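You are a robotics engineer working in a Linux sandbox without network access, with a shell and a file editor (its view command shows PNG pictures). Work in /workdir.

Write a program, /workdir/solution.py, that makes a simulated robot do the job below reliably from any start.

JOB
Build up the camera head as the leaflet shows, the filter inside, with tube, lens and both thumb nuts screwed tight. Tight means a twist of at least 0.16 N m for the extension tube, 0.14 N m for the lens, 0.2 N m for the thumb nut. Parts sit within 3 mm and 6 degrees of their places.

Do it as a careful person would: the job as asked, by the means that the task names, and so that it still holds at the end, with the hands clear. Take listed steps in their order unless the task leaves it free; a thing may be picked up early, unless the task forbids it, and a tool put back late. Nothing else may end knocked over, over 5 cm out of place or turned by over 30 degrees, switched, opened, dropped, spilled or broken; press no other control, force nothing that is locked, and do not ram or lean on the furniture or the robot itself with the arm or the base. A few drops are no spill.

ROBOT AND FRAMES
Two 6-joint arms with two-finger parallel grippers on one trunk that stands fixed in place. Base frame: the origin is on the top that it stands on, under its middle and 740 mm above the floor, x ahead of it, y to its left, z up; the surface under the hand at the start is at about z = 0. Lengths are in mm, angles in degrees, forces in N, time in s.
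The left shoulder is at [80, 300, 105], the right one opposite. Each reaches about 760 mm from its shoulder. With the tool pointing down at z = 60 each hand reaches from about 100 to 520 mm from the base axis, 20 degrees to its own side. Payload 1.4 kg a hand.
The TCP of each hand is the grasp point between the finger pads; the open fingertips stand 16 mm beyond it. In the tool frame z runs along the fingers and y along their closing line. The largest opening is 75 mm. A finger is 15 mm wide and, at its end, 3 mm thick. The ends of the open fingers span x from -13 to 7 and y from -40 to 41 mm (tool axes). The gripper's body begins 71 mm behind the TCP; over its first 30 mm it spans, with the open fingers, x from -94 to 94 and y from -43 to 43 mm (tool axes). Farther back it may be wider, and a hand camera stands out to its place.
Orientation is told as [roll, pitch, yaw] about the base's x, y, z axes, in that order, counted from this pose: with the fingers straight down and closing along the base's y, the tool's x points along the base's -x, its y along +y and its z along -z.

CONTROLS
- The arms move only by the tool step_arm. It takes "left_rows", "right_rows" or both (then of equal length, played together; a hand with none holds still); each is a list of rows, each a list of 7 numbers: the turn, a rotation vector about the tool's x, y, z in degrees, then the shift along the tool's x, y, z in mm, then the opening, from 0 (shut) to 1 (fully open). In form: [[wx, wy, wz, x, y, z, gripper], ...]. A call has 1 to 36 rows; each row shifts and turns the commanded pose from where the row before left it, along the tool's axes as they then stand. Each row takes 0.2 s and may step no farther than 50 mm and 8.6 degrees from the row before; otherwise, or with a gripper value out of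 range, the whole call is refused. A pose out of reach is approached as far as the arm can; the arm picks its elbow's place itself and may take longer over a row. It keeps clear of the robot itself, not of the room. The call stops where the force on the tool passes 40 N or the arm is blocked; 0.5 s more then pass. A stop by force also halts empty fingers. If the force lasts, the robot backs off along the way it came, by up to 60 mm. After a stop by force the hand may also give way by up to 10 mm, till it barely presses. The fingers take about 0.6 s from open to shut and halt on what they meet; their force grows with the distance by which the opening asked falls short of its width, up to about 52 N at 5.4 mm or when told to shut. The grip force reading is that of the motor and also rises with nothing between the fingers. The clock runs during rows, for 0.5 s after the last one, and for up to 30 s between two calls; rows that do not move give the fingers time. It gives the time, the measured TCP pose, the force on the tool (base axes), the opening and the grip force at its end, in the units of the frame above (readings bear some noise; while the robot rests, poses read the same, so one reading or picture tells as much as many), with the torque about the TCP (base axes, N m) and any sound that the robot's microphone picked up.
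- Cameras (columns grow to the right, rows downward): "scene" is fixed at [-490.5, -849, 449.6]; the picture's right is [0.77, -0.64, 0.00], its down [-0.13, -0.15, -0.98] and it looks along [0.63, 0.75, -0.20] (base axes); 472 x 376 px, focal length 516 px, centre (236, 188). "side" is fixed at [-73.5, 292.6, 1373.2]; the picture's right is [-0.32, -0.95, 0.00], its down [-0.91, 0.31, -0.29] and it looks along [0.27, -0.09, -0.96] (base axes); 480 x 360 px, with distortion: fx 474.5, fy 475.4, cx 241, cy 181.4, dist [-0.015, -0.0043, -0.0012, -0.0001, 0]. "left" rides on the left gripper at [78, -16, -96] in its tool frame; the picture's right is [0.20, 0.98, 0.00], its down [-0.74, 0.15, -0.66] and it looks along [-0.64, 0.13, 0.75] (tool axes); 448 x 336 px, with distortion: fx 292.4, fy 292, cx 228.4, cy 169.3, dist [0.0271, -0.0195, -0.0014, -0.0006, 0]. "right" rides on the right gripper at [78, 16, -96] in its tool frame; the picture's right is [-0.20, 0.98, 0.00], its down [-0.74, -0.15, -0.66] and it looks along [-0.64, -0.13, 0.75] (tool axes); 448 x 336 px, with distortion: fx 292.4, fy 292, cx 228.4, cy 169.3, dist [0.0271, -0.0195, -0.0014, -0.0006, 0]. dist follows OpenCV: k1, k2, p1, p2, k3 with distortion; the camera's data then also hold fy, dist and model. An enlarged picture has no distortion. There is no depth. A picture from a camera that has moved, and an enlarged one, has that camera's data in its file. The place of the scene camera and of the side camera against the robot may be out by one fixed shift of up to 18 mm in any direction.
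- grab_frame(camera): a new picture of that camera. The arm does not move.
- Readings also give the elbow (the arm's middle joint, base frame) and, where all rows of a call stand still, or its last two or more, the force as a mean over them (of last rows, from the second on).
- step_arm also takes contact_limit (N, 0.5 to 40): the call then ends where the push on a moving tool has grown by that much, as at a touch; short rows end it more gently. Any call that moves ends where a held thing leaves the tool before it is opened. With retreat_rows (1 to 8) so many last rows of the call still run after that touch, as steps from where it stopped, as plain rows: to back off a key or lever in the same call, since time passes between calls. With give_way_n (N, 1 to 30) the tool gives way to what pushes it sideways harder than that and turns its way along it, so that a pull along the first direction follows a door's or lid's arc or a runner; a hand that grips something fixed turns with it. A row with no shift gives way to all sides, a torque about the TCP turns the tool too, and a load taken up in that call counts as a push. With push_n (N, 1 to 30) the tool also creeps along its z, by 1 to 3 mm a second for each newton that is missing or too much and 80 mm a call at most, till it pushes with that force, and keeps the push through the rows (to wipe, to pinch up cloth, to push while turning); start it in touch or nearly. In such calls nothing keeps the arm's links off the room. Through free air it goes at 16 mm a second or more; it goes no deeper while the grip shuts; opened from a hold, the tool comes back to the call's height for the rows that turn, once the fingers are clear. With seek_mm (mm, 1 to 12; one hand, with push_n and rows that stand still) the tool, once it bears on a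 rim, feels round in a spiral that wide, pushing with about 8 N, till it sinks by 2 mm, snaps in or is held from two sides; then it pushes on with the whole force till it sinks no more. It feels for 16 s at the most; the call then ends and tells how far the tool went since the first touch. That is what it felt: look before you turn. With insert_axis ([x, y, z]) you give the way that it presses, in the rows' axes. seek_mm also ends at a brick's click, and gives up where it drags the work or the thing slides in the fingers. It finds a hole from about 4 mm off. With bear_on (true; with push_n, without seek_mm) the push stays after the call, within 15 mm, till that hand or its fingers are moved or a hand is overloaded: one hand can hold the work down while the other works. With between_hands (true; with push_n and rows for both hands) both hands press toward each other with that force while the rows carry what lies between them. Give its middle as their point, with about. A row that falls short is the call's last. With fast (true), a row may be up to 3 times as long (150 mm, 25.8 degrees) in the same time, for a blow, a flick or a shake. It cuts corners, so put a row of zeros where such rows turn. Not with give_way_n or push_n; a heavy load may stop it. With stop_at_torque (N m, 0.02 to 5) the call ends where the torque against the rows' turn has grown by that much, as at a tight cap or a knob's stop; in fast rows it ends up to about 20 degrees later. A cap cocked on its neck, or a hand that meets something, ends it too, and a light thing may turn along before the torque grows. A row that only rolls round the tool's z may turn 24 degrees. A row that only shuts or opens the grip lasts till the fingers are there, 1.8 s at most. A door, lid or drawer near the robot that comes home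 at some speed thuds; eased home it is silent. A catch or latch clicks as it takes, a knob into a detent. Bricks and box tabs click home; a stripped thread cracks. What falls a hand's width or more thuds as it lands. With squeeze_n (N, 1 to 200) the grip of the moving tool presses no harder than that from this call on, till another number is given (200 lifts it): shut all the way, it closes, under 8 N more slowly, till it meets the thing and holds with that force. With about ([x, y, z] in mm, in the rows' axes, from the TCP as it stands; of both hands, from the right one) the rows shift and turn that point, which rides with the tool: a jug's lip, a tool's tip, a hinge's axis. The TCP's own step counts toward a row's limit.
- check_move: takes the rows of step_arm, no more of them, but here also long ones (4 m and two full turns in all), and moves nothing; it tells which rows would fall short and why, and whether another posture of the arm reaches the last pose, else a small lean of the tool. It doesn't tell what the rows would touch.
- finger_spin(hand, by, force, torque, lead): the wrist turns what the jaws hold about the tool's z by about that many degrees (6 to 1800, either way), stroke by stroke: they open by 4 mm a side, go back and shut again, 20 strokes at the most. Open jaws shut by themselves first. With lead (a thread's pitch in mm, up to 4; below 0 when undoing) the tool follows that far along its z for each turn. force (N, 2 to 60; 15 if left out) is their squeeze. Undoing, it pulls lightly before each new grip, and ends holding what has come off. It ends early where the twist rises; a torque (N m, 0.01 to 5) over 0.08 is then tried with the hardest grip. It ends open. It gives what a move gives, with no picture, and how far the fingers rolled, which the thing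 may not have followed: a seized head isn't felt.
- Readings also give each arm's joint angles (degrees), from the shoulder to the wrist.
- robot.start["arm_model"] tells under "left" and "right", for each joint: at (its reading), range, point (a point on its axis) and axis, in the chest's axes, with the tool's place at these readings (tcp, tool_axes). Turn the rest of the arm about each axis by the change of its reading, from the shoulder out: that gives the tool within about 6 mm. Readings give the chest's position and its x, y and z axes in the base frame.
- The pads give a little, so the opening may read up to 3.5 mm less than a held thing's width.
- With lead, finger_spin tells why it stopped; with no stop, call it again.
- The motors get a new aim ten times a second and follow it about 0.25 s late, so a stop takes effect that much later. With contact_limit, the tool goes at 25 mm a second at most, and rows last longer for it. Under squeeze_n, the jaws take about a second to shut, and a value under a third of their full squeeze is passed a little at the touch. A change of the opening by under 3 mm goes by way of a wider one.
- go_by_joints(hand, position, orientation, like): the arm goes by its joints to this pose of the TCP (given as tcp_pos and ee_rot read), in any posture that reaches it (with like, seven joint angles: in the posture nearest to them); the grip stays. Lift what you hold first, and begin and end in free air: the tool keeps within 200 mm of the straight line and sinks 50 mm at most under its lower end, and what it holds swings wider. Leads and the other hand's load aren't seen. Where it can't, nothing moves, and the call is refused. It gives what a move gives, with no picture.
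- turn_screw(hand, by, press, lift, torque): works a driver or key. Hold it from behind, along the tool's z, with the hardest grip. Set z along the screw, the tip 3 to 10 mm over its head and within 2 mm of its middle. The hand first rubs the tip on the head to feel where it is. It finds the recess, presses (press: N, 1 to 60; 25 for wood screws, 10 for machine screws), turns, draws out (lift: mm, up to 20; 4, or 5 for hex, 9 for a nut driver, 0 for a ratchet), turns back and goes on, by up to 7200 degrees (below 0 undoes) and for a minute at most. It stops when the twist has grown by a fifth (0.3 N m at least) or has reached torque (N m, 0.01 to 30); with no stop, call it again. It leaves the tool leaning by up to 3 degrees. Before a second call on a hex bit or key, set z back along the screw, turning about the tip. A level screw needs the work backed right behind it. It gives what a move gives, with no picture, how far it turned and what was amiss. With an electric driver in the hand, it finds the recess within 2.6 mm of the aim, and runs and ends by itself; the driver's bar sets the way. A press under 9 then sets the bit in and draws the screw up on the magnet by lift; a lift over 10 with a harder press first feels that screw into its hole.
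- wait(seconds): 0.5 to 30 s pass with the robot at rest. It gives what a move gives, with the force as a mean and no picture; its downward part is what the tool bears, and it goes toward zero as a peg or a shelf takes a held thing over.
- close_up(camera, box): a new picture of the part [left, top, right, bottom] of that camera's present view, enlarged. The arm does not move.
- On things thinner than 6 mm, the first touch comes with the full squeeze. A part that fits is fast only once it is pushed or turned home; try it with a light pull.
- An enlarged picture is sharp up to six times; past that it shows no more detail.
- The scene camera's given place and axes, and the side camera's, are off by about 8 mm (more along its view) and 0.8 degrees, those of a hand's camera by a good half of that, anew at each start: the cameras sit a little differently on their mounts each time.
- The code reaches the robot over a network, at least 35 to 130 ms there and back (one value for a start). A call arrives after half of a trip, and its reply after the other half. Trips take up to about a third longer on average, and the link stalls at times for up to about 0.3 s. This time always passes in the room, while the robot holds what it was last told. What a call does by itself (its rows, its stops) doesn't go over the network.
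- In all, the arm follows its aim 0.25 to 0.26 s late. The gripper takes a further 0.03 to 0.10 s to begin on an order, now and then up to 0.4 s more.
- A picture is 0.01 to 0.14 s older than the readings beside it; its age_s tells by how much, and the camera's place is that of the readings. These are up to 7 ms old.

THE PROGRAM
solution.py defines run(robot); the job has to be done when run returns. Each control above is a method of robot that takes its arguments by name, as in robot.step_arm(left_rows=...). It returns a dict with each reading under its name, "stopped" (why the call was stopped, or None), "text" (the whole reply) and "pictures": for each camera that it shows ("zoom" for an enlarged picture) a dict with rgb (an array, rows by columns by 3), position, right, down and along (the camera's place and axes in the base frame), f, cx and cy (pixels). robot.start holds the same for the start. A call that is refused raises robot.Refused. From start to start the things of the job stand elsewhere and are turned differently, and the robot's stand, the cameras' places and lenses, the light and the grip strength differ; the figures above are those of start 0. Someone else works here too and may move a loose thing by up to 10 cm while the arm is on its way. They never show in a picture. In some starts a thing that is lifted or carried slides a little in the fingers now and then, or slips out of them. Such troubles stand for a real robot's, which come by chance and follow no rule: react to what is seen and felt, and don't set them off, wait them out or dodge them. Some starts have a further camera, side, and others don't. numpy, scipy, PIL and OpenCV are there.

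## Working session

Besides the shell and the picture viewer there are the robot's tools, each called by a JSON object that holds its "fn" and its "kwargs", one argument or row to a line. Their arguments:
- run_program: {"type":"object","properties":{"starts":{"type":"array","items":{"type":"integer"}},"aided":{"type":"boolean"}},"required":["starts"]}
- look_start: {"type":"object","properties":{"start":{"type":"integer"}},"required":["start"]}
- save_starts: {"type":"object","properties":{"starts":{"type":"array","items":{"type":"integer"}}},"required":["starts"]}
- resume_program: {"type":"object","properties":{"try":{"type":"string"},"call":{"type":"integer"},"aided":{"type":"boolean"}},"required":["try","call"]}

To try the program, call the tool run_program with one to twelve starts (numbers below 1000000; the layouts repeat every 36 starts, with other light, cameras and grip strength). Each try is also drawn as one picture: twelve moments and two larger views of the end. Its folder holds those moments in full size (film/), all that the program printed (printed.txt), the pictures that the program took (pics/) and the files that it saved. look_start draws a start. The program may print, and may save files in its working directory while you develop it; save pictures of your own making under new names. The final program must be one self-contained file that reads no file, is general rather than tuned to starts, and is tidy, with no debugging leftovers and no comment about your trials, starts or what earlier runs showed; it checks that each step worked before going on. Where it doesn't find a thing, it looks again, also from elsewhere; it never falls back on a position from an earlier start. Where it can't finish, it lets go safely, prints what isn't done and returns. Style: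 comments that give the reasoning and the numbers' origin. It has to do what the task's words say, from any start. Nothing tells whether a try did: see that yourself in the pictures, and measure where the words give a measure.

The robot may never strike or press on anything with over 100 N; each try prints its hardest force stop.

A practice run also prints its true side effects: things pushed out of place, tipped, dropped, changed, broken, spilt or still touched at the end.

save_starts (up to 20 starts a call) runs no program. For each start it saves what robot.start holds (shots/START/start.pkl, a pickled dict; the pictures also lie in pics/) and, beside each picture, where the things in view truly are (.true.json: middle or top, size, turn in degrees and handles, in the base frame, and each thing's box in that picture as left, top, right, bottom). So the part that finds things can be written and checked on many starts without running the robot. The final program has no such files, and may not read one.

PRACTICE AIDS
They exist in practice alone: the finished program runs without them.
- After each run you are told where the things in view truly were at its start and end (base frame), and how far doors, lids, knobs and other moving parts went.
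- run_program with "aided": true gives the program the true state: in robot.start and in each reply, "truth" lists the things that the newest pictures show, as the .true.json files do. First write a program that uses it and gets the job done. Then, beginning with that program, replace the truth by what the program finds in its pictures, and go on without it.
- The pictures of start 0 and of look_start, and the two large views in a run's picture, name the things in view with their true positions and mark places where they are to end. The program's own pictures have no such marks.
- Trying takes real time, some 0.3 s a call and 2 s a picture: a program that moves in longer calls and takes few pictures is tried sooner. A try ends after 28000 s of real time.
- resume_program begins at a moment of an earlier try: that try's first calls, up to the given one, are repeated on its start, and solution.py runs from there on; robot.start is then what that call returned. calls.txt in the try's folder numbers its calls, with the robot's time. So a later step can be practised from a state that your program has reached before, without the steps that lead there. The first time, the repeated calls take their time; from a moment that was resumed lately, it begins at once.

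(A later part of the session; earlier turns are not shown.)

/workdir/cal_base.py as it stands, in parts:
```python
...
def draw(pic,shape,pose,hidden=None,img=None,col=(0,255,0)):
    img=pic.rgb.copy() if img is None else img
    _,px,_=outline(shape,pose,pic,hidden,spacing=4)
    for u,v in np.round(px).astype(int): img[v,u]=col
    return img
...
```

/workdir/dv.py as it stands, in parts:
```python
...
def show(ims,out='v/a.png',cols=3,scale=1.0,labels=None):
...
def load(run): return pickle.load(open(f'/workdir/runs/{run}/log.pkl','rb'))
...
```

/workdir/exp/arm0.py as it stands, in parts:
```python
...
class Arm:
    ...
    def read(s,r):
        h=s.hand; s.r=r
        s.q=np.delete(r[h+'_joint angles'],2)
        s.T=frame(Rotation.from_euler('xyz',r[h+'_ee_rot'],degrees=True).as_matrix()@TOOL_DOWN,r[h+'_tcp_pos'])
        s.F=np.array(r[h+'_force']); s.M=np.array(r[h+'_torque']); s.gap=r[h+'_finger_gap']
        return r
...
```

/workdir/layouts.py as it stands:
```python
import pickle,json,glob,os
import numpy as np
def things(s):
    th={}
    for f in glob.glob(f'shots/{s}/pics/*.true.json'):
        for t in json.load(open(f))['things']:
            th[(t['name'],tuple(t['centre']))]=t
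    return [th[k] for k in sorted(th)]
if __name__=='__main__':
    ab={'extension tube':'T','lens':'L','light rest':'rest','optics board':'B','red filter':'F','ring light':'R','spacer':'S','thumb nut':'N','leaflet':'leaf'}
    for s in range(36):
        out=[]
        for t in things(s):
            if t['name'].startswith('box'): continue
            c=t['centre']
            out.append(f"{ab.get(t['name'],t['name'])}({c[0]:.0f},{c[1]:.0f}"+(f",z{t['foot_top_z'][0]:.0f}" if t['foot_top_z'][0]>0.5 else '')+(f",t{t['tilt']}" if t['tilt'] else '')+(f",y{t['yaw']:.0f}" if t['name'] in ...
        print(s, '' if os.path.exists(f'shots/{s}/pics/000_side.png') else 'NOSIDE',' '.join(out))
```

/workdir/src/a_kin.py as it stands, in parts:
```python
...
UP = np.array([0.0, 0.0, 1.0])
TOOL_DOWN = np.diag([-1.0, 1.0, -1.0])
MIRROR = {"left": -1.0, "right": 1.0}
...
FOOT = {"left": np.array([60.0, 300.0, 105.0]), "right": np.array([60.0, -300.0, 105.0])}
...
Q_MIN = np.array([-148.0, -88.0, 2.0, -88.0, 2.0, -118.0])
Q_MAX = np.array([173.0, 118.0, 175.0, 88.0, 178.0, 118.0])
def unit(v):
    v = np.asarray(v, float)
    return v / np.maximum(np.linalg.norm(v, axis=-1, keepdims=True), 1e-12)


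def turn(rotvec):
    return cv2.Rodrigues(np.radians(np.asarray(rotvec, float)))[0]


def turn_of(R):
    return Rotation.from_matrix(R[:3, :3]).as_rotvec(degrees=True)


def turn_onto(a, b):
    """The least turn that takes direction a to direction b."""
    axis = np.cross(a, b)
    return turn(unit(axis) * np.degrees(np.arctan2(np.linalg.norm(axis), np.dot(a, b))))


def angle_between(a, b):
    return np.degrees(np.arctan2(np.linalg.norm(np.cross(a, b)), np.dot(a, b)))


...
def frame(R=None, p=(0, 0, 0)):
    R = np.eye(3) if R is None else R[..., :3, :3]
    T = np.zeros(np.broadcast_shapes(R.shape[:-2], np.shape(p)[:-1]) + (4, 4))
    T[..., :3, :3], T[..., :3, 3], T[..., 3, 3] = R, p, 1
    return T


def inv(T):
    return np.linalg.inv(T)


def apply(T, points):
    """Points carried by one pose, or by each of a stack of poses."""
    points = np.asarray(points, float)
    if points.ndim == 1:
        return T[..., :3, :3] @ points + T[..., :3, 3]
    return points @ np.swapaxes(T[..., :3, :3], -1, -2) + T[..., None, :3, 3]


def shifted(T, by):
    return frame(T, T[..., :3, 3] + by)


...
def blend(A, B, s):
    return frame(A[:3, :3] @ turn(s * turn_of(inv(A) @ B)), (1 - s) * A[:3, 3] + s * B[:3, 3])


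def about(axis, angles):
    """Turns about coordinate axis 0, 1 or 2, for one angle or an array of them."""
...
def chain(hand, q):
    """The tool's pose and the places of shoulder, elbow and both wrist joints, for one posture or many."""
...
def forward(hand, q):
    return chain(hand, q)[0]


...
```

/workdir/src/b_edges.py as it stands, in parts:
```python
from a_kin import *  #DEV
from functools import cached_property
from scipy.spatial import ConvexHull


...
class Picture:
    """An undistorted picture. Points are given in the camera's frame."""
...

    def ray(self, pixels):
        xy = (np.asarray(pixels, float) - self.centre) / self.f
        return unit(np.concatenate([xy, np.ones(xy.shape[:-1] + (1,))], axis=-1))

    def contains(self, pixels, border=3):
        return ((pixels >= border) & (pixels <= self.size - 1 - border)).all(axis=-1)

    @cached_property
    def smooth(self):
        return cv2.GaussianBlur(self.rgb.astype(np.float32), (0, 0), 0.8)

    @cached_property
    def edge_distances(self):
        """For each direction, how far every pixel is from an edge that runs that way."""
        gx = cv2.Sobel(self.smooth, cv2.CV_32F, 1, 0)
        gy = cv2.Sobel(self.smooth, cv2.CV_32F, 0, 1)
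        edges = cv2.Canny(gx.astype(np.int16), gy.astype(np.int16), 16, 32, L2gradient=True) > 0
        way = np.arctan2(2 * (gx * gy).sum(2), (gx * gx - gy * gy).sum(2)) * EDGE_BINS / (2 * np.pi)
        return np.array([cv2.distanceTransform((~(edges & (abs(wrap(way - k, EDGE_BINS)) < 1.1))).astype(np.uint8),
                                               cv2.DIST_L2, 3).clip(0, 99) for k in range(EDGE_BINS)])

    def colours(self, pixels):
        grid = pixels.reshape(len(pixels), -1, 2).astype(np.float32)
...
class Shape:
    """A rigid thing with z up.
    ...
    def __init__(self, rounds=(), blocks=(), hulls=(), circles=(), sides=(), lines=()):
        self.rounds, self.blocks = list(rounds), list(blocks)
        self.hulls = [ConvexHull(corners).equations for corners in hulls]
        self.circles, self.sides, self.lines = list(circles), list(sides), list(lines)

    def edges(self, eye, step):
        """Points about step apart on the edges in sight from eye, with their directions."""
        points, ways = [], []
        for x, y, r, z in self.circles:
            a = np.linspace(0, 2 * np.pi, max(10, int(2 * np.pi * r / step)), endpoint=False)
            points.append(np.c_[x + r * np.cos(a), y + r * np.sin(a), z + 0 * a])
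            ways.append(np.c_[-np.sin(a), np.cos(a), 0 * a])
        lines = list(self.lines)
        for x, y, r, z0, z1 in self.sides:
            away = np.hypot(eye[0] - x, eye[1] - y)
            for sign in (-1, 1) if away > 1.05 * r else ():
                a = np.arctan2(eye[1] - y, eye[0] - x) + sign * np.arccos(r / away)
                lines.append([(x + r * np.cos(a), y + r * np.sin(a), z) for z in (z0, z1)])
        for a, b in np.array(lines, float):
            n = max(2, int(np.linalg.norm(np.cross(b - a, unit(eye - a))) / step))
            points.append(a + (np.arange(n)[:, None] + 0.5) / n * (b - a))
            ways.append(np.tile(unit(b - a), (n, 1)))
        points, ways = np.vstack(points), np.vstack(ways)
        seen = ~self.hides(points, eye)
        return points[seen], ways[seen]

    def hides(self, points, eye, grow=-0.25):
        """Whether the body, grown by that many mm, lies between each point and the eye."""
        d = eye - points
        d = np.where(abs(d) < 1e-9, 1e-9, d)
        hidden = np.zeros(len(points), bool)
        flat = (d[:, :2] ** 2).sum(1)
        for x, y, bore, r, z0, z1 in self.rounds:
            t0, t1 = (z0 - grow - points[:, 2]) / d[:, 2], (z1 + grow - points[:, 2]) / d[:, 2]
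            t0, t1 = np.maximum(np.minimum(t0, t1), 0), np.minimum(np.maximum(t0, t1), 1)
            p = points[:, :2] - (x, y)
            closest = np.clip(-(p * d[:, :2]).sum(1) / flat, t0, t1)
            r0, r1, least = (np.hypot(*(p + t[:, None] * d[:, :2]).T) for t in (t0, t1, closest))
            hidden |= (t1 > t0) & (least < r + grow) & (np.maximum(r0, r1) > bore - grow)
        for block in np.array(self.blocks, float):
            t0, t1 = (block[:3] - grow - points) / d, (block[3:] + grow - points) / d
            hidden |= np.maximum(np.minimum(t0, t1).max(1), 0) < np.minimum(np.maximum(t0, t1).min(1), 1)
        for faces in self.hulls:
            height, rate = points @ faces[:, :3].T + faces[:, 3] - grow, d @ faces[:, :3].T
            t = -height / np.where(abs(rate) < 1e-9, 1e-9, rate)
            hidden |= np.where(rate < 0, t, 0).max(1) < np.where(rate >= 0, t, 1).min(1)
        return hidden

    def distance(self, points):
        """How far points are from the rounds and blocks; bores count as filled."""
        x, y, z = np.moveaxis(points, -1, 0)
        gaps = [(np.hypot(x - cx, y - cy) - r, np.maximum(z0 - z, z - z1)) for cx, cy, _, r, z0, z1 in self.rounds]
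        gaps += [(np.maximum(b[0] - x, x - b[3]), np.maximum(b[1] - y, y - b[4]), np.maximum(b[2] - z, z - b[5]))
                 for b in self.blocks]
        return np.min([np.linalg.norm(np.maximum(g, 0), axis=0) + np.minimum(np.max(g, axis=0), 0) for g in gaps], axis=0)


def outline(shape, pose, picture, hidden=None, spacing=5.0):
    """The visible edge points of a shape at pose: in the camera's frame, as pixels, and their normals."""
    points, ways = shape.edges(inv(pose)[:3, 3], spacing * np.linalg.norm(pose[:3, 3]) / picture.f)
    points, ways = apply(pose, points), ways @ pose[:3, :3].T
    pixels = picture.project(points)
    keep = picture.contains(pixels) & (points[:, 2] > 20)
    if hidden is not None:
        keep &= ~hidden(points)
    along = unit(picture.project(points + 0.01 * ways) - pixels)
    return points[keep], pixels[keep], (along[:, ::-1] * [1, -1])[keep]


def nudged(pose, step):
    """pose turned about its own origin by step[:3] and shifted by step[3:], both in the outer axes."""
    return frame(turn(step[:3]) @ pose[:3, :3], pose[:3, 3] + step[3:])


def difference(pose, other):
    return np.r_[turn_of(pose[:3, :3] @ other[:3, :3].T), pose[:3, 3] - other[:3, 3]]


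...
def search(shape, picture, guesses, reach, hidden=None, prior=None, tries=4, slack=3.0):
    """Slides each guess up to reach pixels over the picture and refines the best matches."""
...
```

View /workdir/v/a.png

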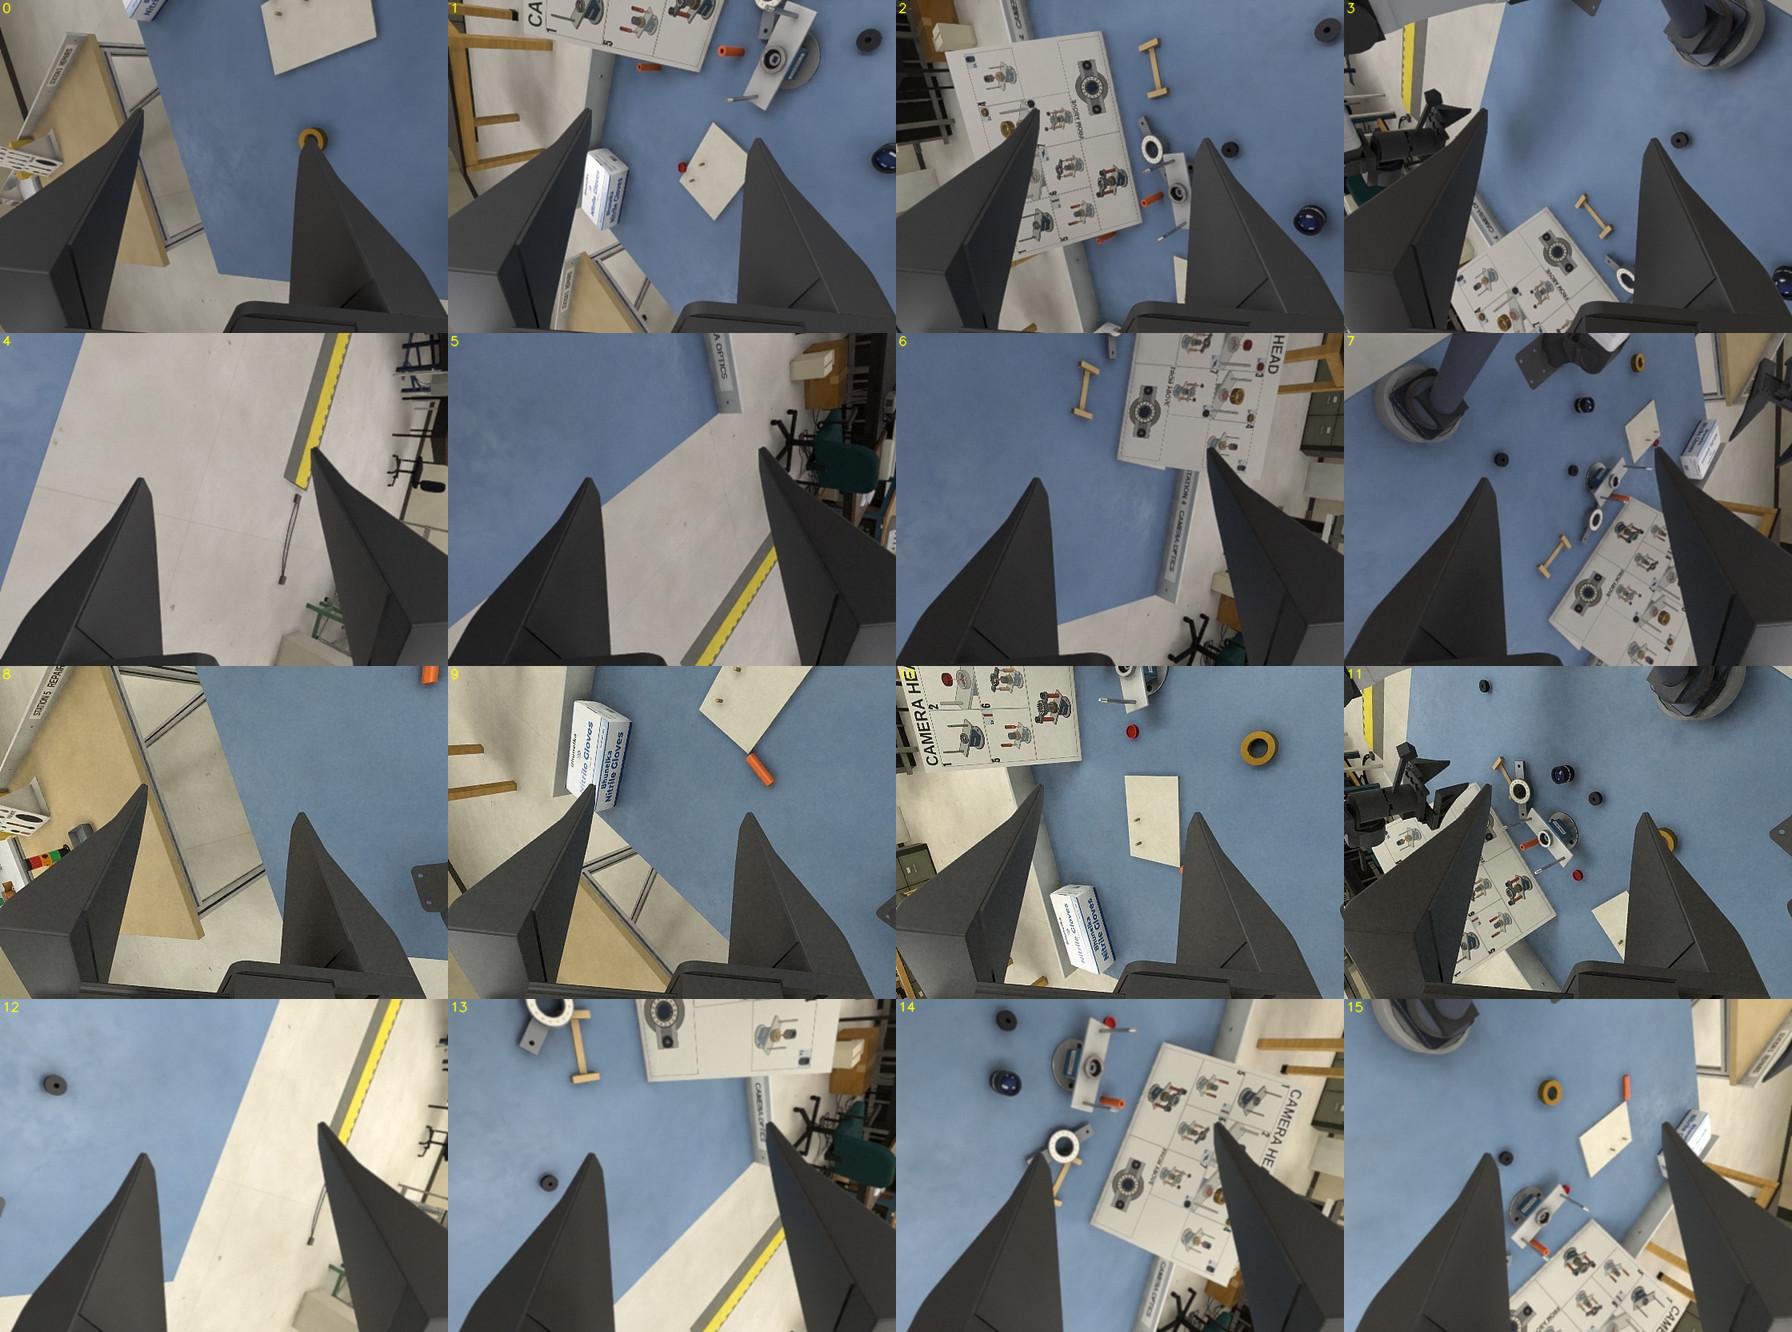

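```bash
cd /workdir && df -h . | tail -1; du -sh runs; ls runs/008_start64 runs/008_start64/pics | head -30; head -12 runs/008_start64/calls.txt | cut -c1-200; python3 -c "
from dv import *
L=load('008_start64')
show([l['pic']['rgb'] for l in L if l['tag']=='fing'][:4],cols=4,scale=0.7)
"
```

```text
/dev/vda        252G  1.8G   80G   3% /
341M	runs
runs/008_start64:
calls.txt
film
film.png
log.pkl
pics
printed.txt
solution.py

runs/008_start64/pics:
000_left.json
000_left.png
000_right.json
000_right.png
000_scene.json
000_scene.png
000_side.json
000_side.png
006_zoom.json
006_zoom.png
009_zoom.json
009_zoom.png
013_zoom.json
013_zoom.png
016_zoom.json
016_zoom.png
020_zoom.json
020_zoom.png
021_zoom.json
021_zoom.png
1 1.4 s step_arm
2 2.8 s go_by_joints
3 7.0 s step_arm
4 7.9 s step_arm
5 8.0 s close_up
6 10.1 s step_arm
7 10.9 s step_arm
8 11.0 s close_up
9 13.1 s step_arm
10 13.9 s step_arm
11 14.1 s close_up
12 16.1 s step_arm
```

View /workdir/v/a.png

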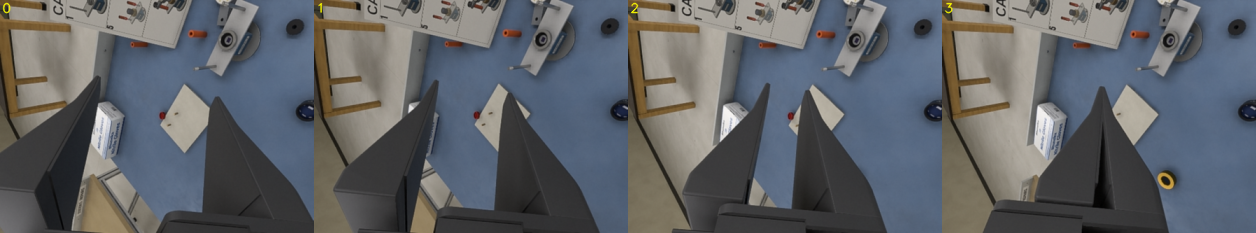

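```bash
cd /workdir && python3 - <<'E'
s=open('src/b_edges.py').read()
old=s[s.index('    def distance(self, points):'):s.index('def outline(')]
new='''    def distance(self, points):
        """How far points are from the body; bores count as filled."""
        x, y, z = np.moveaxis(points, -1, 0)
        gaps = [(np.hypot(x - cx, y - cy) - r, np.maximum(z0 - z, z - z1)) for cx, cy, _, r, z0, z1 in self.rounds]
        gaps += [(np.maximum(b[0] - x, x - b[3]), np.maximum(b[1] - y, y - b[4]), np.maximum(b[2] - z, z - b[5]))
                 for b in self.blocks]
        found = [np.linalg.norm(np.maximum(g, 0), axis=0) + np.minimum(np.max(g, axis=0), 0) for g in gaps]
        return np.min(found + [(points @ faces[:, :3].T + faces[:, 3]).max(-1) for faces in self.hulls], axis=0)


'''
s=s.replace(old,new)
s=s.replace('''        self.circles, self.sides, self.lines = list(circles), list(sides), list(lines)
''','''        self.circles, self.sides, self.lines = list(circles), list(sides), list(lines)
        rim = about(2, np.arange(0, 360, 22.5))[:, :, 0]
        self.corners = np.vstack([(x, y, z) + r * rim for x, y, _, r, z0, z1 in rounds for z in (z0, z1)]
                                 + [list(product(*zip(b[:3], b[3:]))) for b in blocks] + list(hulls))
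        self.middle = (self.corners.min(0) + self.corners.max(0)) / 2
        self.reach = np.linalg.norm(self.corners - self.middle, axis=1).max()
''')
s=s.replace("from functools import cached_property\n","from functools import cached_property\nfrom itertools import product\n")
s=s.replace('''        hidden = np.zeros(len(points), bool)
        flat =''','''        hidden = np.zeros(len(points), bool)
        if not (np.linalg.norm(np.cross(self.middle - points, unit(d)), axis=1) < self.reach + 2 * abs(grow)).any():
            return hidden
        flat =''')
open('src/b_edges.py','w').write(s)
E
cat > src/c_shapes.py <<'E'
from b_edges import *  #DEV
from functools import lru_cache


# ----------------------------------------------------------------------------
# Shapes. All sizes were measured in enlarged pictures of the hand cameras.
# ----------------------------------------------------------------------------
def rectangle(x0, y0, x1, y1, *heights):
    corners = [(x0, y0), (x1, y0), (x1, y1), (x0, y1)]
    return [[(*corners[i - 1], z), (*corners[i], z)] for z in heights for i in range(4)]


def centred(*rows):
    return [(0, 0, *row) for row in rows]


def at_studs(*rows):
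    return [(side * STUD_X, 0, *row) for side in (-1, 1) for row in rows]


STUD_X, STUD_TOP, PLATE_TOP, MOUNT_TOP = 56.0, 130.7, 50.0, 60.6
BASE = Shape(rounds=at_studs((0, 2.95, PLATE_TOP, 130)) + centred((12.9, 17.85, PLATE_TOP, MOUNT_TOP), (0, 41.9, 0, 3.8)),
             blocks=[(-67.8, -21.75, 45.9, 67.8, 21.75, PLATE_TOP), (-22, -17, 3.8, 22, 17, 45.9)],
             circles=at_studs((1.83, STUD_TOP), (2.95, 118.1))
             + centred((17.85, MOUNT_TOP), (12.86, 59.7), (17.85, PLATE_TOP), (41.9, 3.8)),
             sides=at_studs((2.95, 52, 128.4)), lines=rectangle(-67.8, -21.75, 67.8, 21.75, PLATE_TOP, 45.9))
FILTER = Shape(rounds=centred((10, 12, 4.5, 9), (0, 12, 0, 4.5)),
               circles=centred((12, 9), (10, 9), (12, 0)), sides=centred((12, 0, 9)))
TUBE = Shape(rounds=centred((12.2, 21.3, 9, 17), (18, 21.3, 0, 9)),
             circles=centred((21.2, 17), (12.2, 16.9), (21.3, 0), (18, 0)), sides=centred((21.4, 0, 17)))
LENS = Shape(rounds=centred((0, 11.8, 0, 6), (0, 16, 6, 30), (12.3, 15.3, 30, 37)),
             circles=centred((15.3, 37), (12.3, 37), (16, 17), (16, 19), (16, 6), (11.8, 0)),
             sides=centred((11.8, 0, 6), (16, 6, 30), (15.3, 30, 37)))
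SPACER = Shape(rounds=centred((3.3, 7.2, 0, 56)),
               circles=centred((7.2, 56), (7.2, 0), (3.3, 55.9), (3.3, 0.1)), sides=centred((7.2, 0, 56)))
NUT = Shape(rounds=centred((3.2, 12.3, 4, 15), (3.2, 7, 0, 4)),
            circles=centred((12.2, 15), (3.2, 15), (12.3, 4), (7, 0), (3.2, 0)), sides=centred((12.3, 4, 15), (7, 0, 4)))
LIGHT = Shape(rounds=centred((17, 28.3, 0, 16)), blocks=[(26, -11, 0, 67, 11, 10), (-67, -11, 0, -26, 11, 10)],
              circles=centred((27.3, 16), (18, 16), (28.3, 0)) + at_studs((3.5, 10), (3.5, 0)),
              lines=rectangle(26, -11, 67, 11, 0, 10) + rectangle(-67, -11, -26, 11, 0, 10))
BOARD = Shape(blocks=[(-85, -60, 0, 85, 60, 6)], lines=rectangle(-85, -60, 85, 60, 6))
REST = Shape(blocks=[(-48, -22, 0, -38, 22, 12), (38, -22, 0, 48, 22, 12), (-38, -5, 0, 38, 5, 6)],
             lines=rectangle(-48, -22, -38, 22, 0, 12) + rectangle(38, -22, 48, 22, 0, 12) + rectangle(-38, -5, 38, 5, 6))
LEAFLET = Shape(hulls=[[(x, y, z) for x in (-210, 210) for y, z in ((-97, 0), (97, 0), (50, 265), (42, 265))]],
                lines=[[(-210, -97, 0), (210, -97, 0)]] + [[(x, -97, 0), (x, 42, 265)] for x in (-210, 210)])
CARTON = Shape(blocks=[(-108, -61, 0, 108, 61, 66)], lines=rectangle(-108, -61, 108, 61, 0, 66))
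# The robot's pole and the feet of its arms.
POLE = Shape(rounds=centred((0, 55, 0, 70), (0, 28, 0, 700)))
ARM_FOOT = Shape(rounds=centred((0, 55, 0, 140)), blocks=[(-42, -102, 0, 42, 102, 42)])
ARM_LINK = Shape(rounds=centred((0, 50, -40, 300)))

# Cuts through a finger: z, front x, back x, thickness, and how far the inner
# face stands back from the jaw's gap at the front and at the back.
FINGER_CUTS = np.array([(13.9, 6.1, -5.7, 2.9, -0.1, -0.1), (-11.8, 6.4, -28.0, 7.1, 0.45, 0.6),
                        (-28.0, 7.75, -42.4, 12.1, 1.2, 1.7), (-52.0, 8.0, -84.0, 22.0, 2.4, 2.4),
                        (-71.0, 9.0, -96.0, 28.0, 2.4, 2.4)])
FINGER_END = 16.0
WIDEST = 75.0


@lru_cache(maxsize=None)
def gripper_shape(gap):
    """The gripper as cameras see it, in the tool's frame."""
    hulls, lines = [], []
    for side in (-1, 1):
        cuts = [[(x, side * (gap / 2 + y), z) for x, y in ((front, a), (front, thick), (back, b), (back, 0.6 * thick))]
                for z, front, back, thick, a, b in FINGER_CUTS]
        hulls += [a + b for a, b in zip(cuts, cuts[1:])]
        lines += [(cuts[k][i], cuts[k + 1][i]) for k in range(3) for i in range(3) if (k, i) != (2, 2)]
        lines += [(cuts[0][0], cuts[0][1]), (cuts[0][0], cuts[0][2])]
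    return Shape(hulls=hulls, lines=lines, rounds=[(-44, 0, 0, 38, -245, -90)],
                 blocks=[(-94, -43, -92, 14, 43, -62)])


@lru_cache(maxsize=None)
def gripper_balls(hand, gap):
    """The gripper as balls (x, y, z, radius) in the tool's frame, for keeping clear of things."""
    balls = []
    for z in np.r_[FINGER_END, 12:-72:-6]:
        front, back, thick = (np.interp(-z, -FINGER_CUTS[:, 0], FINGER_CUTS[:, i]) for i in (1, 2, 3))
        for s in np.linspace(0, 1, int((front - back) / max(4, 0.45 * thick)) + 1):
            r = thick * (1 - 0.4 * s) / 2
            balls += [(front - r + s * (back - front + 2 * r), side * (gap / 2 + r), min(z, FINGER_END - r), r)
                      for side in (-1, 1)]
    balls += [(x, y, -81, 10) for x in range(-84, 7, 15) for y in range(-33, 34, 11)]
    balls += [(-44, 0, z, 40) for z in (-115, -145, -175, -205)]
    camera = np.array([82, 17 * MIRROR[hand], -100])
    balls += [(*camera, 22)] + [(*(camera + s * ((-15, 0, -125) - camera)), 9) for s in np.linspace(0.2, 0.9, 7)]
    return np.array(balls)
E
cat > src/d_belief.py <<'E'
from c_shapes import *  #DEV


# ----------------------------------------------------------------------------
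# Calibration. The fingers lie some degrees and millimetres from where the motors
# read them, so one Kalman filter learns both arms from the camera base, which is
# bolted down, and from the fingers in each hand's own camera.
# ----------------------------------------------------------------------------
def camera_mount(hand):
    """A hand camera's nominal pose in its tool's frame, from the robot's description."""
    m = MIRROR[hand]
    right, along = unit([-0.2031 * m, 0.9792, 0]), unit([-0.6428, -0.1333 * m, 0.7544])
    return frame(np.c_[right, np.cross(along, right), along], (78, 16 * m, -96))


class Belief:
    # Standard deviations before any look; poses are three turns, then three shifts.
    # "play" is the part of a joint's error that changes whenever it moves.
    ARM_DOUBT = {"root": [0.4, 0.4, 0.05, 1.5, 1.5, 1.5], "zero": [1.5, 1, 1, 3, 3, 3],
                 "mount": [0.4, 0.4, 0.4, 5, 5, 5], "play": [0.12, 0.1, 0.1, 0.15, 0.15, 0.15]}

    def __init__(self):
        doubts = {(hand, name): sd for hand in MIRROR for name, sd in self.ARM_DOUBT.items()}
        doubts.update(base=[1] * 6, held=[1] * 6)
        self.slots = {key: np.arange(6 * i, 6 * i + 6) for i, key in enumerate(doubts)}
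        self.covariance = np.diag(np.ravel(list(doubts.values())) ** 2.0)
        self.x = np.zeros(len(self.covariance))
        self.nominal = {(hand, "mount"): camera_mount(hand) for hand in MIRROR}
        self.nominal.update({(hand, "root"): frame(p=FOOT[hand]) for hand in MIRROR})

    def __getitem__(self, key):
        return self.x[self.slots[key]]

    def pose(self, key):
        return nudged(self.nominal[key], self[key])

    def restart(self, key, pose, doubt):
        slot = self.slots[key]
        self.nominal[key], self.x[slot] = pose, 0
        self.covariance[slot] = self.covariance[:, slot] = 0
        self.covariance[slot, slot] = np.square(doubt)

    def moved(self, hand, travel):
        slot, kept = self.slots[hand, "play"], np.exp(-abs(travel) / 0.7)
        self.x[slot] *= kept
        self.covariance[slot] *= kept[:, None]
        self.covariance[:, slot] *= kept
        self.covariance[slot, slot] += (1 - kept ** 2) * np.square(self.ARM_DOUBT["play"])

    def root(self, hand):
        return self.pose((hand, "root")) @ frame(p=-FOOT[hand])

    def tool(self, hand, q):
        """Where the tool truly is when the motors read q."""
        return self.root(hand) @ forward(hand, q + self[hand, "zero"] + self[hand, "play"])

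    def postures(self, hand, T):
        """What the motors read when the tool truly is at T."""
        return postures(hand, inv(self.root(hand)) @ T) - self[hand, "zero"] - self[hand, "play"]

    def camera(self, hand, q):
        return self.tool(hand, q) @ self.pose((hand, "mount"))

    def slopes(self, predict):
        """The pose that predict() gives, and how it changes with each number of the state."""
        x, pose, columns = self.x, predict(), []
        for step in 0.01 * np.eye(len(x)):
            self.x = x + step
            columns.append(difference(predict(), pose) / 0.01)
        self.x = x
        return pose, np.array(columns).T

    def learn(self, predict, fit):
        """Takes in a measured pose that predict() should give. One that is far off is refused."""
        sight, distance = unit(fit.pose[:3, 3]), np.linalg.norm(fit.pose[:3, 3])
        noise = inv(fit.information + 1e-4 * np.eye(6)) + np.diag([0.05 ** 2] * 3 + [0.1 ** 2] * 3)
        noise[3:, 3:] += np.outer(sight, sight) * (0.003 * distance) ** 2   # blur makes things look a little larger or smaller
        before = self.x
        for _ in range(3):
            pose, H = self.slopes(predict)
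            surprise = difference(fit.pose, pose) + H @ (self.x - before)
            weight = inv(H @ self.covariance @ H.T + noise)
            gain = self.covariance @ H.T @ weight
            last, self.x = self.x, before + gain @ surprise
            if abs(self.x - last).max() < 1:
                break
        self.last_surprise = surprise @ weight @ surprise  #DEV
        if surprise @ weight @ surprise > 60:
            self.x = before
            return False
        self.covariance -= gain @ H @ self.covariance
        self.covariance = (self.covariance + self.covariance.T) / 2
        return True
E
```

```text
(no output)
```

```bash
cd /workdir && cat > src/e_hand.py <<'E'
from d_belief import *  #DEV


# ----------------------------------------------------------------------------
# Moving an arm.
# ----------------------------------------------------------------------------
# Friction leaves each joint this many degrees short of its aim, and the arm's
# weight draws two of them on.
DEAD_BAND = np.array([0.2, 0.5, 0.5, 0.38, 0.38, 0.4])
SAG = np.array([0.0, 0.2, 0.12, 0.0, 0.0, 0.0])
PERCH = np.array([0.0, -35.0, 86.0, 84.0, 85.0, 95.0])   # drawn in and high up, the camera looking down
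BRISK, CARRYING, GENTLE = 170.0, 110.0, 25.0             # mm/s
ROW_TIME = 0.2


class Trouble(Exception):
    """A step did not go as planned."""


class Thing:
    def __init__(self, shape, pose, kind=None):
        self.shape, self.pose, self.kind = shape, pose, kind

    @property
    def middle(self):
        return apply(self.pose, self.shape.middle)

    def distance(self, points):
        return self.shape.distance(apply(inv(self.pose), points))


class Cell:
    """The robot and what is known of the things round it."""

    def __init__(self, robot):
        self.robot, self.belief = robot, Belief()
        self.things = [Thing(POLE, frame())] + [Thing(ARM_FOOT, frame(p=p * (1, 1, 0))) for p in FOOT.values()]
        self.base = None
        self.hands = [Hand(self, name) for name in MIRROR]
        self.hands[0].other, self.hands[1].other = self.hands[::-1]

    def call(self, control, **arguments):
        reply = getattr(self.robot, control)(**arguments)
        for hand in self.hands:
            hand.read(reply)
        return reply


class Hand:
    def __init__(self, cell, name):
        self.cell, self.belief, self.name = cell, cell.belief, name
        self.q, self.load, self.other = PERCH, None, None
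        self.read(cell.robot.start)
        self.aim, self.opening = forward(name, self.q), WIDEST

    def read(self, reply):
        if self.name + "_tcp_pos" not in reply:
            return
        R = Rotation.from_euler("xyz", reply[self.name + "_ee_rot"], degrees=True).as_matrix() @ TOOL_DOWN
        q = postures(self.name, frame(R, reply[self.name + "_tcp_pos"]))
        self.belief.moved(self.name, np.maximum(abs(q - self.q) - 0.04, 0))
        self.q, self.gap = q, min(round(4 * reply[self.name + "_finger_gap"]) / 4, WIDEST)
        if self.load:
            self.load.pose = self.pose @ self.belief.pose("held")

    @property
    def pose(self):
        return self.belief.tool(self.name, self.q)

    def postures(self, T):
        return self.belief.postures(self.name, T)

    def margin(self, q):
        """Degrees left to the nearest joint stop, as read or truly; below zero where a pose is out of reach."""
        true = q + self.belief[self.name, "zero"]
        return np.nan_to_num(np.minimum(np.minimum(q, true) - Q_MIN, Q_MAX - np.maximum(q, true)), nan=-90.0).min(axis=-1)

    def bodies(self):
        """Upper arm, forearm and gripper, as things in the other hand's way or view."""
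        places = chain(self.name, self.q)[1]
        links = [Thing(ARM_LINK, frame(turn_onto(UP, b - a), a)) for a, b in zip(places[:2], places[1:3])]
        return links + [Thing(gripper_shape(self.gap), self.pose)]

    def clearance(self, q, gap=None, ignore=(), load=None, bench=True):
        """For each posture, the least distance of arm and load from anything else.

        load is a shape and its pose, or poses, in the tool's frame; by default what the hand holds.
        """
        q = np.asarray(q)
        tools, places = self.belief.tool(self.name, q), chain(self.name, q)[1]
        balls = gripper_balls(self.name, round(self.gap if gap is None else gap))
        s = np.linspace(0, 1, 6)[:, None]
        points = [apply(tools, balls[:, :3]), places[:, 1:2] * (1 - s) + places[:, 2:3] * s]
        radii = [balls[:, 3], np.full(len(s), 50)]
        if load is None and self.load:
            load = self.load.shape, self.belief.pose("held")
        if load:
            points.append(apply(tools @ load[1], load[0].skin))
            radii.append(np.zeros(len(load[0].skin)))
        points, radii = np.concatenate(points, axis=1), np.concatenate(radii)
        least = np.minimum((points[..., 2] - radii).min(axis=1), 60) if bench else np.full(len(q), 60.0)
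        for thing in self.cell.things + self.other.bodies():
            if thing is self.load or thing in ignore:
                continue
            corners = apply(thing.pose, thing.shape.corners)
            outside = np.maximum(corners.min(0) - points, points - corners.max(0)).max(axis=-1) - radii
            rows, columns = np.nonzero(outside < least[:, None])
            if len(rows):
                np.minimum.at(least, rows, thing.distance(points[rows, columns]) - radii[columns])
        return least

    def synchronise(self):
        """Makes the robot's aim known again by setting it to where the arm is."""
        self.aim = forward(self.name, np.clip(self.q, Q_MIN + 0.5, Q_MAX - 0.5))
        angles = Rotation.from_matrix(self.aim[:3, :3] @ TOOL_DOWN).as_euler("xyz", degrees=True)
        self.cell.call("go_by_joints", hand=self.name, position=self.aim[:3, 3].tolist(), orientation=angles.tolist(),
                       like=np.insert(self.q, 2, 0).tolist())

    def send(self, aims, **options):
        for first in range(0, len(aims), 36):
            rows = []
            for aim in aims[first:first + 36]:
                step, self.aim = inv(self.aim) @ aim, aim
                rows.append(np.r_[turn_of(step), step[:3, 3], self.opening / WIDEST].round(5).tolist())
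            reply = self.cell.call("step_arm", **{self.name + "_rows": rows}, **options)
            if reply["stopped"]:
                self.synchronise()
                raise Trouble(f"the {self.name} arm stopped: {reply['stopped']}")
        return reply

    def play(self, path):
        """One row for each posture, aimed ahead by what friction will take."""
        lean, aims = 0, []
        for before, q in zip([self.q, *path], path):
            lean = np.clip(lean + (q - before) / 0.05, -1, 1)
            aims.append(forward(self.name, np.clip(q + lean * DEAD_BAND - SAG, Q_MIN, Q_MAX)))
        return self.send(aims + aims[-1:])

    def spread(self, waypoints):
        """Postures at short steps through the waypoints, and the way gone at each; a degree counts as 5 mm."""
        path = np.vstack([waypoints[0]] + [np.linspace(a, b, int(abs(b - a).max() / 1.5) + 2)[1:]
                                           for a, b in zip(waypoints, waypoints[1:])])
        tools = forward(self.name, path)
        steps = inv(tools[:-1]) @ tools[1:]
        lengths = np.maximum(np.linalg.norm(steps[:, :3, 3], axis=1),
                             5 * np.degrees(Rotation.from_matrix(steps[:, :3, :3]).magnitude()))
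        return path, np.r_[0, np.cumsum(np.maximum(lengths, 3 * abs(np.diff(path, axis=0)).max(axis=1)) + 1e-6)]

    def glide(self, waypoints, speed):
        """Through these postures, easing in and out."""
        if self.margin(np.array(waypoints)).min() < -5:
            raise Trouble(f"a pose is out of the {self.name} arm's reach")
        path, gone = self.spread([self.q, *waypoints])
        rows = np.arange(int(gone[-1] / (speed * ROW_TIME)) + 3)
        times = np.cumsum(np.minimum(np.minimum(rows, rows[::-1]) + 1, 3))
        return self.play(np.array([np.interp(times / times[-1] * gone[-1], gone, joint) for joint in path.T]).T)

    def line(self, T, speed):
        here = self.pose
        return self.glide(self.postures(np.array([blend(here, T, s) for s in np.linspace(0.1, 1, 10)])), speed)

    def travel(self, goal):
        """To a posture by the joints, with the arm raised or drawn in as far as it takes to clear everything."""
        def lifted(q):
            raised = [q - (0, by, 0, 0, 0, 0) for by in (0, 6, 13, 22, 35, 50) if q[1] - by > -45 or not by]
            return [[p] for p in raised] + [[p, np.r_[q[0], PERCH[1:3], q[3:]]] for p in raised[::3]]

        wanted = min(20, *self.clearance([self.q, goal])) - 1
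        routes = [out + back[::-1] + [goal] for out in lifted(self.q) for back in lifted(goal)]
        best, best_room = None, min(wanted, 2)
        for route in sorted(routes, key=lambda route: abs(np.diff([self.q, *route], axis=0))[:, :3].sum()):
            room = self.clearance(self.spread([self.q, *route])[0]).min()
            if room > best_room:
                best, best_room = route, room
            if room > wanted:
                break
        if best is None:
            raise Trouble(f"the {self.name} arm has no free way")
        self.glide(best, CARRYING if self.load else BRISK)

    def settle(self, T, point, sideways, upright=1.0, tries=8):
        """Corrects till that point of the tool is within so many mm of where it would be with the tool at T.

        Every move of a joint ends a little at random, so the last bit is left to those with the
        shortest levers: the two that tip the wrist, and the shoulder for the height.
        """
        for _ in range(tries):
            miss = apply(T, point) - apply(self.pose, point)
            askew = np.linalg.norm(difference(T, self.pose)[:3])
            if np.hypot(*miss[:2]) < sideways and abs(miss[2]) < upright and askew < 1.2:
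                return True
            step = self.postures(T) - self.q
            if np.hypot(*miss[:2]) < 2.0 and askew < 0.8:
                fine = np.eye(6)[[1, 3, 4]]
                levers = (apply(self.belief.tool(self.name, self.q + 0.1 * fine), point) - apply(self.pose, point)) / 0.1
                angles = np.linalg.solve(levers @ levers.T + 0.2 * np.eye(3), levers @ miss)
                if np.linalg.norm(angles @ levers - miss) < sideways / 2:
                    matters = abs(angles) * np.linalg.norm(levers, axis=1) > 0.6 * np.array([upright, sideways, sideways])
                    step = (angles * matters) @ fine
            if np.isnan(step).any():
                break
            self.play([self.q + step]) if abs(step).max() < 2 else self.glide([self.q + step], 2 * GENTLE)
        return False

    def set_jaws(self, opening, squeeze=200):
        self.opening = float(np.clip(opening, 0, WIDEST))
        self.send([self.aim] * 2, squeeze_n=squeeze)
E
python3 - <<'E'
s=open('/workdir/src/b_edges.py').read()
s=s.replace('''    def edges(self, eye, step):''','''    @cached_property
    def skin(self):
        """Points a few mm apart on the body's surface."""
        low, high = self.corners.min(0), self.corners.max(0)
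        grid = np.array(list(product(*(np.linspace(a, b, int((b - a) / 7) + 2) for a, b in zip(low, high)))))
        return np.vstack([self.corners, grid[abs(self.distance(grid) + 1.5) < 2]])

    def edges(self, eye, step):''')
open('/workdir/src/b_edges.py','w').write(s)
s=open('/workdir/src/a_kin.py').read()
open('/workdir/exp/a_kin_old.py','w').write(s)
E
cd /workdir && cat > t8.py <<'E'
from dv import *
from e_hand import *
from cal_base import draw
L=load('006_start0')
from layouts import things
th=things(0)
S={'filter':(FILTER,'red filter'),'spacer':(SPACER,'spacer'),'spacertop':(SPACER,'spacer'),'tube':(TUBE,'extension tube'),'lens':(LENS,'lens'),'nut':(NUT,'thumb nut'),'ring':(LIGHT,'ring light'),'ringall':(LIGHT,'ring light')}
ims=[];lab=[]
for i,l in enumerate(L):
    if l['tag'] not in S: continue
    sh,n=S[l['tag']];pic=Picture(l['pic']);C=l['T']@camera_mount(l['hand'])
    G=[]
    for t in th:
        if t['name']==n:
            g=inv(C)@frame(turn([0,0,t['yaw']]),[*t['centre'][:2],0]);c=apply(g,sh.middle)
            if angle_between(c,pic.ray(pic.size/2))>12: continue
            g=frame(turn_onto(unit(c),pic.ray(pic.size/2)))@g;c=apply(g,sh.middle)
            G+=[shifted(g,c*s)@frame(turn([0,0,a])) for s in(-.06,-.03,0,.03,.06) for a in ((-5,0,5) if sh is LIGHT else (0,))]
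    t0=time.time();f=search(sh,pic,G,120);P=C@f.pose
    ims.append(draw(pic,sh,f.pose));lab.append(f'{i} {f.score:.2f} z{P[2,3]:.1f} t{angle_between(P[:3,2],UP):.1f} {time.time()-t0:.2f}s')
show(ims[:20],cols=5,labels=lab,scale=0.85)
print([len(s.skin) for s in (FILTER,TUBE,LENS,SPACER,NUT,LIGHT)],len(gripper_balls('left',30)))
E
python3 t8.py
```

```text
[103, 240, 200, 120, 99, 284] 309
```

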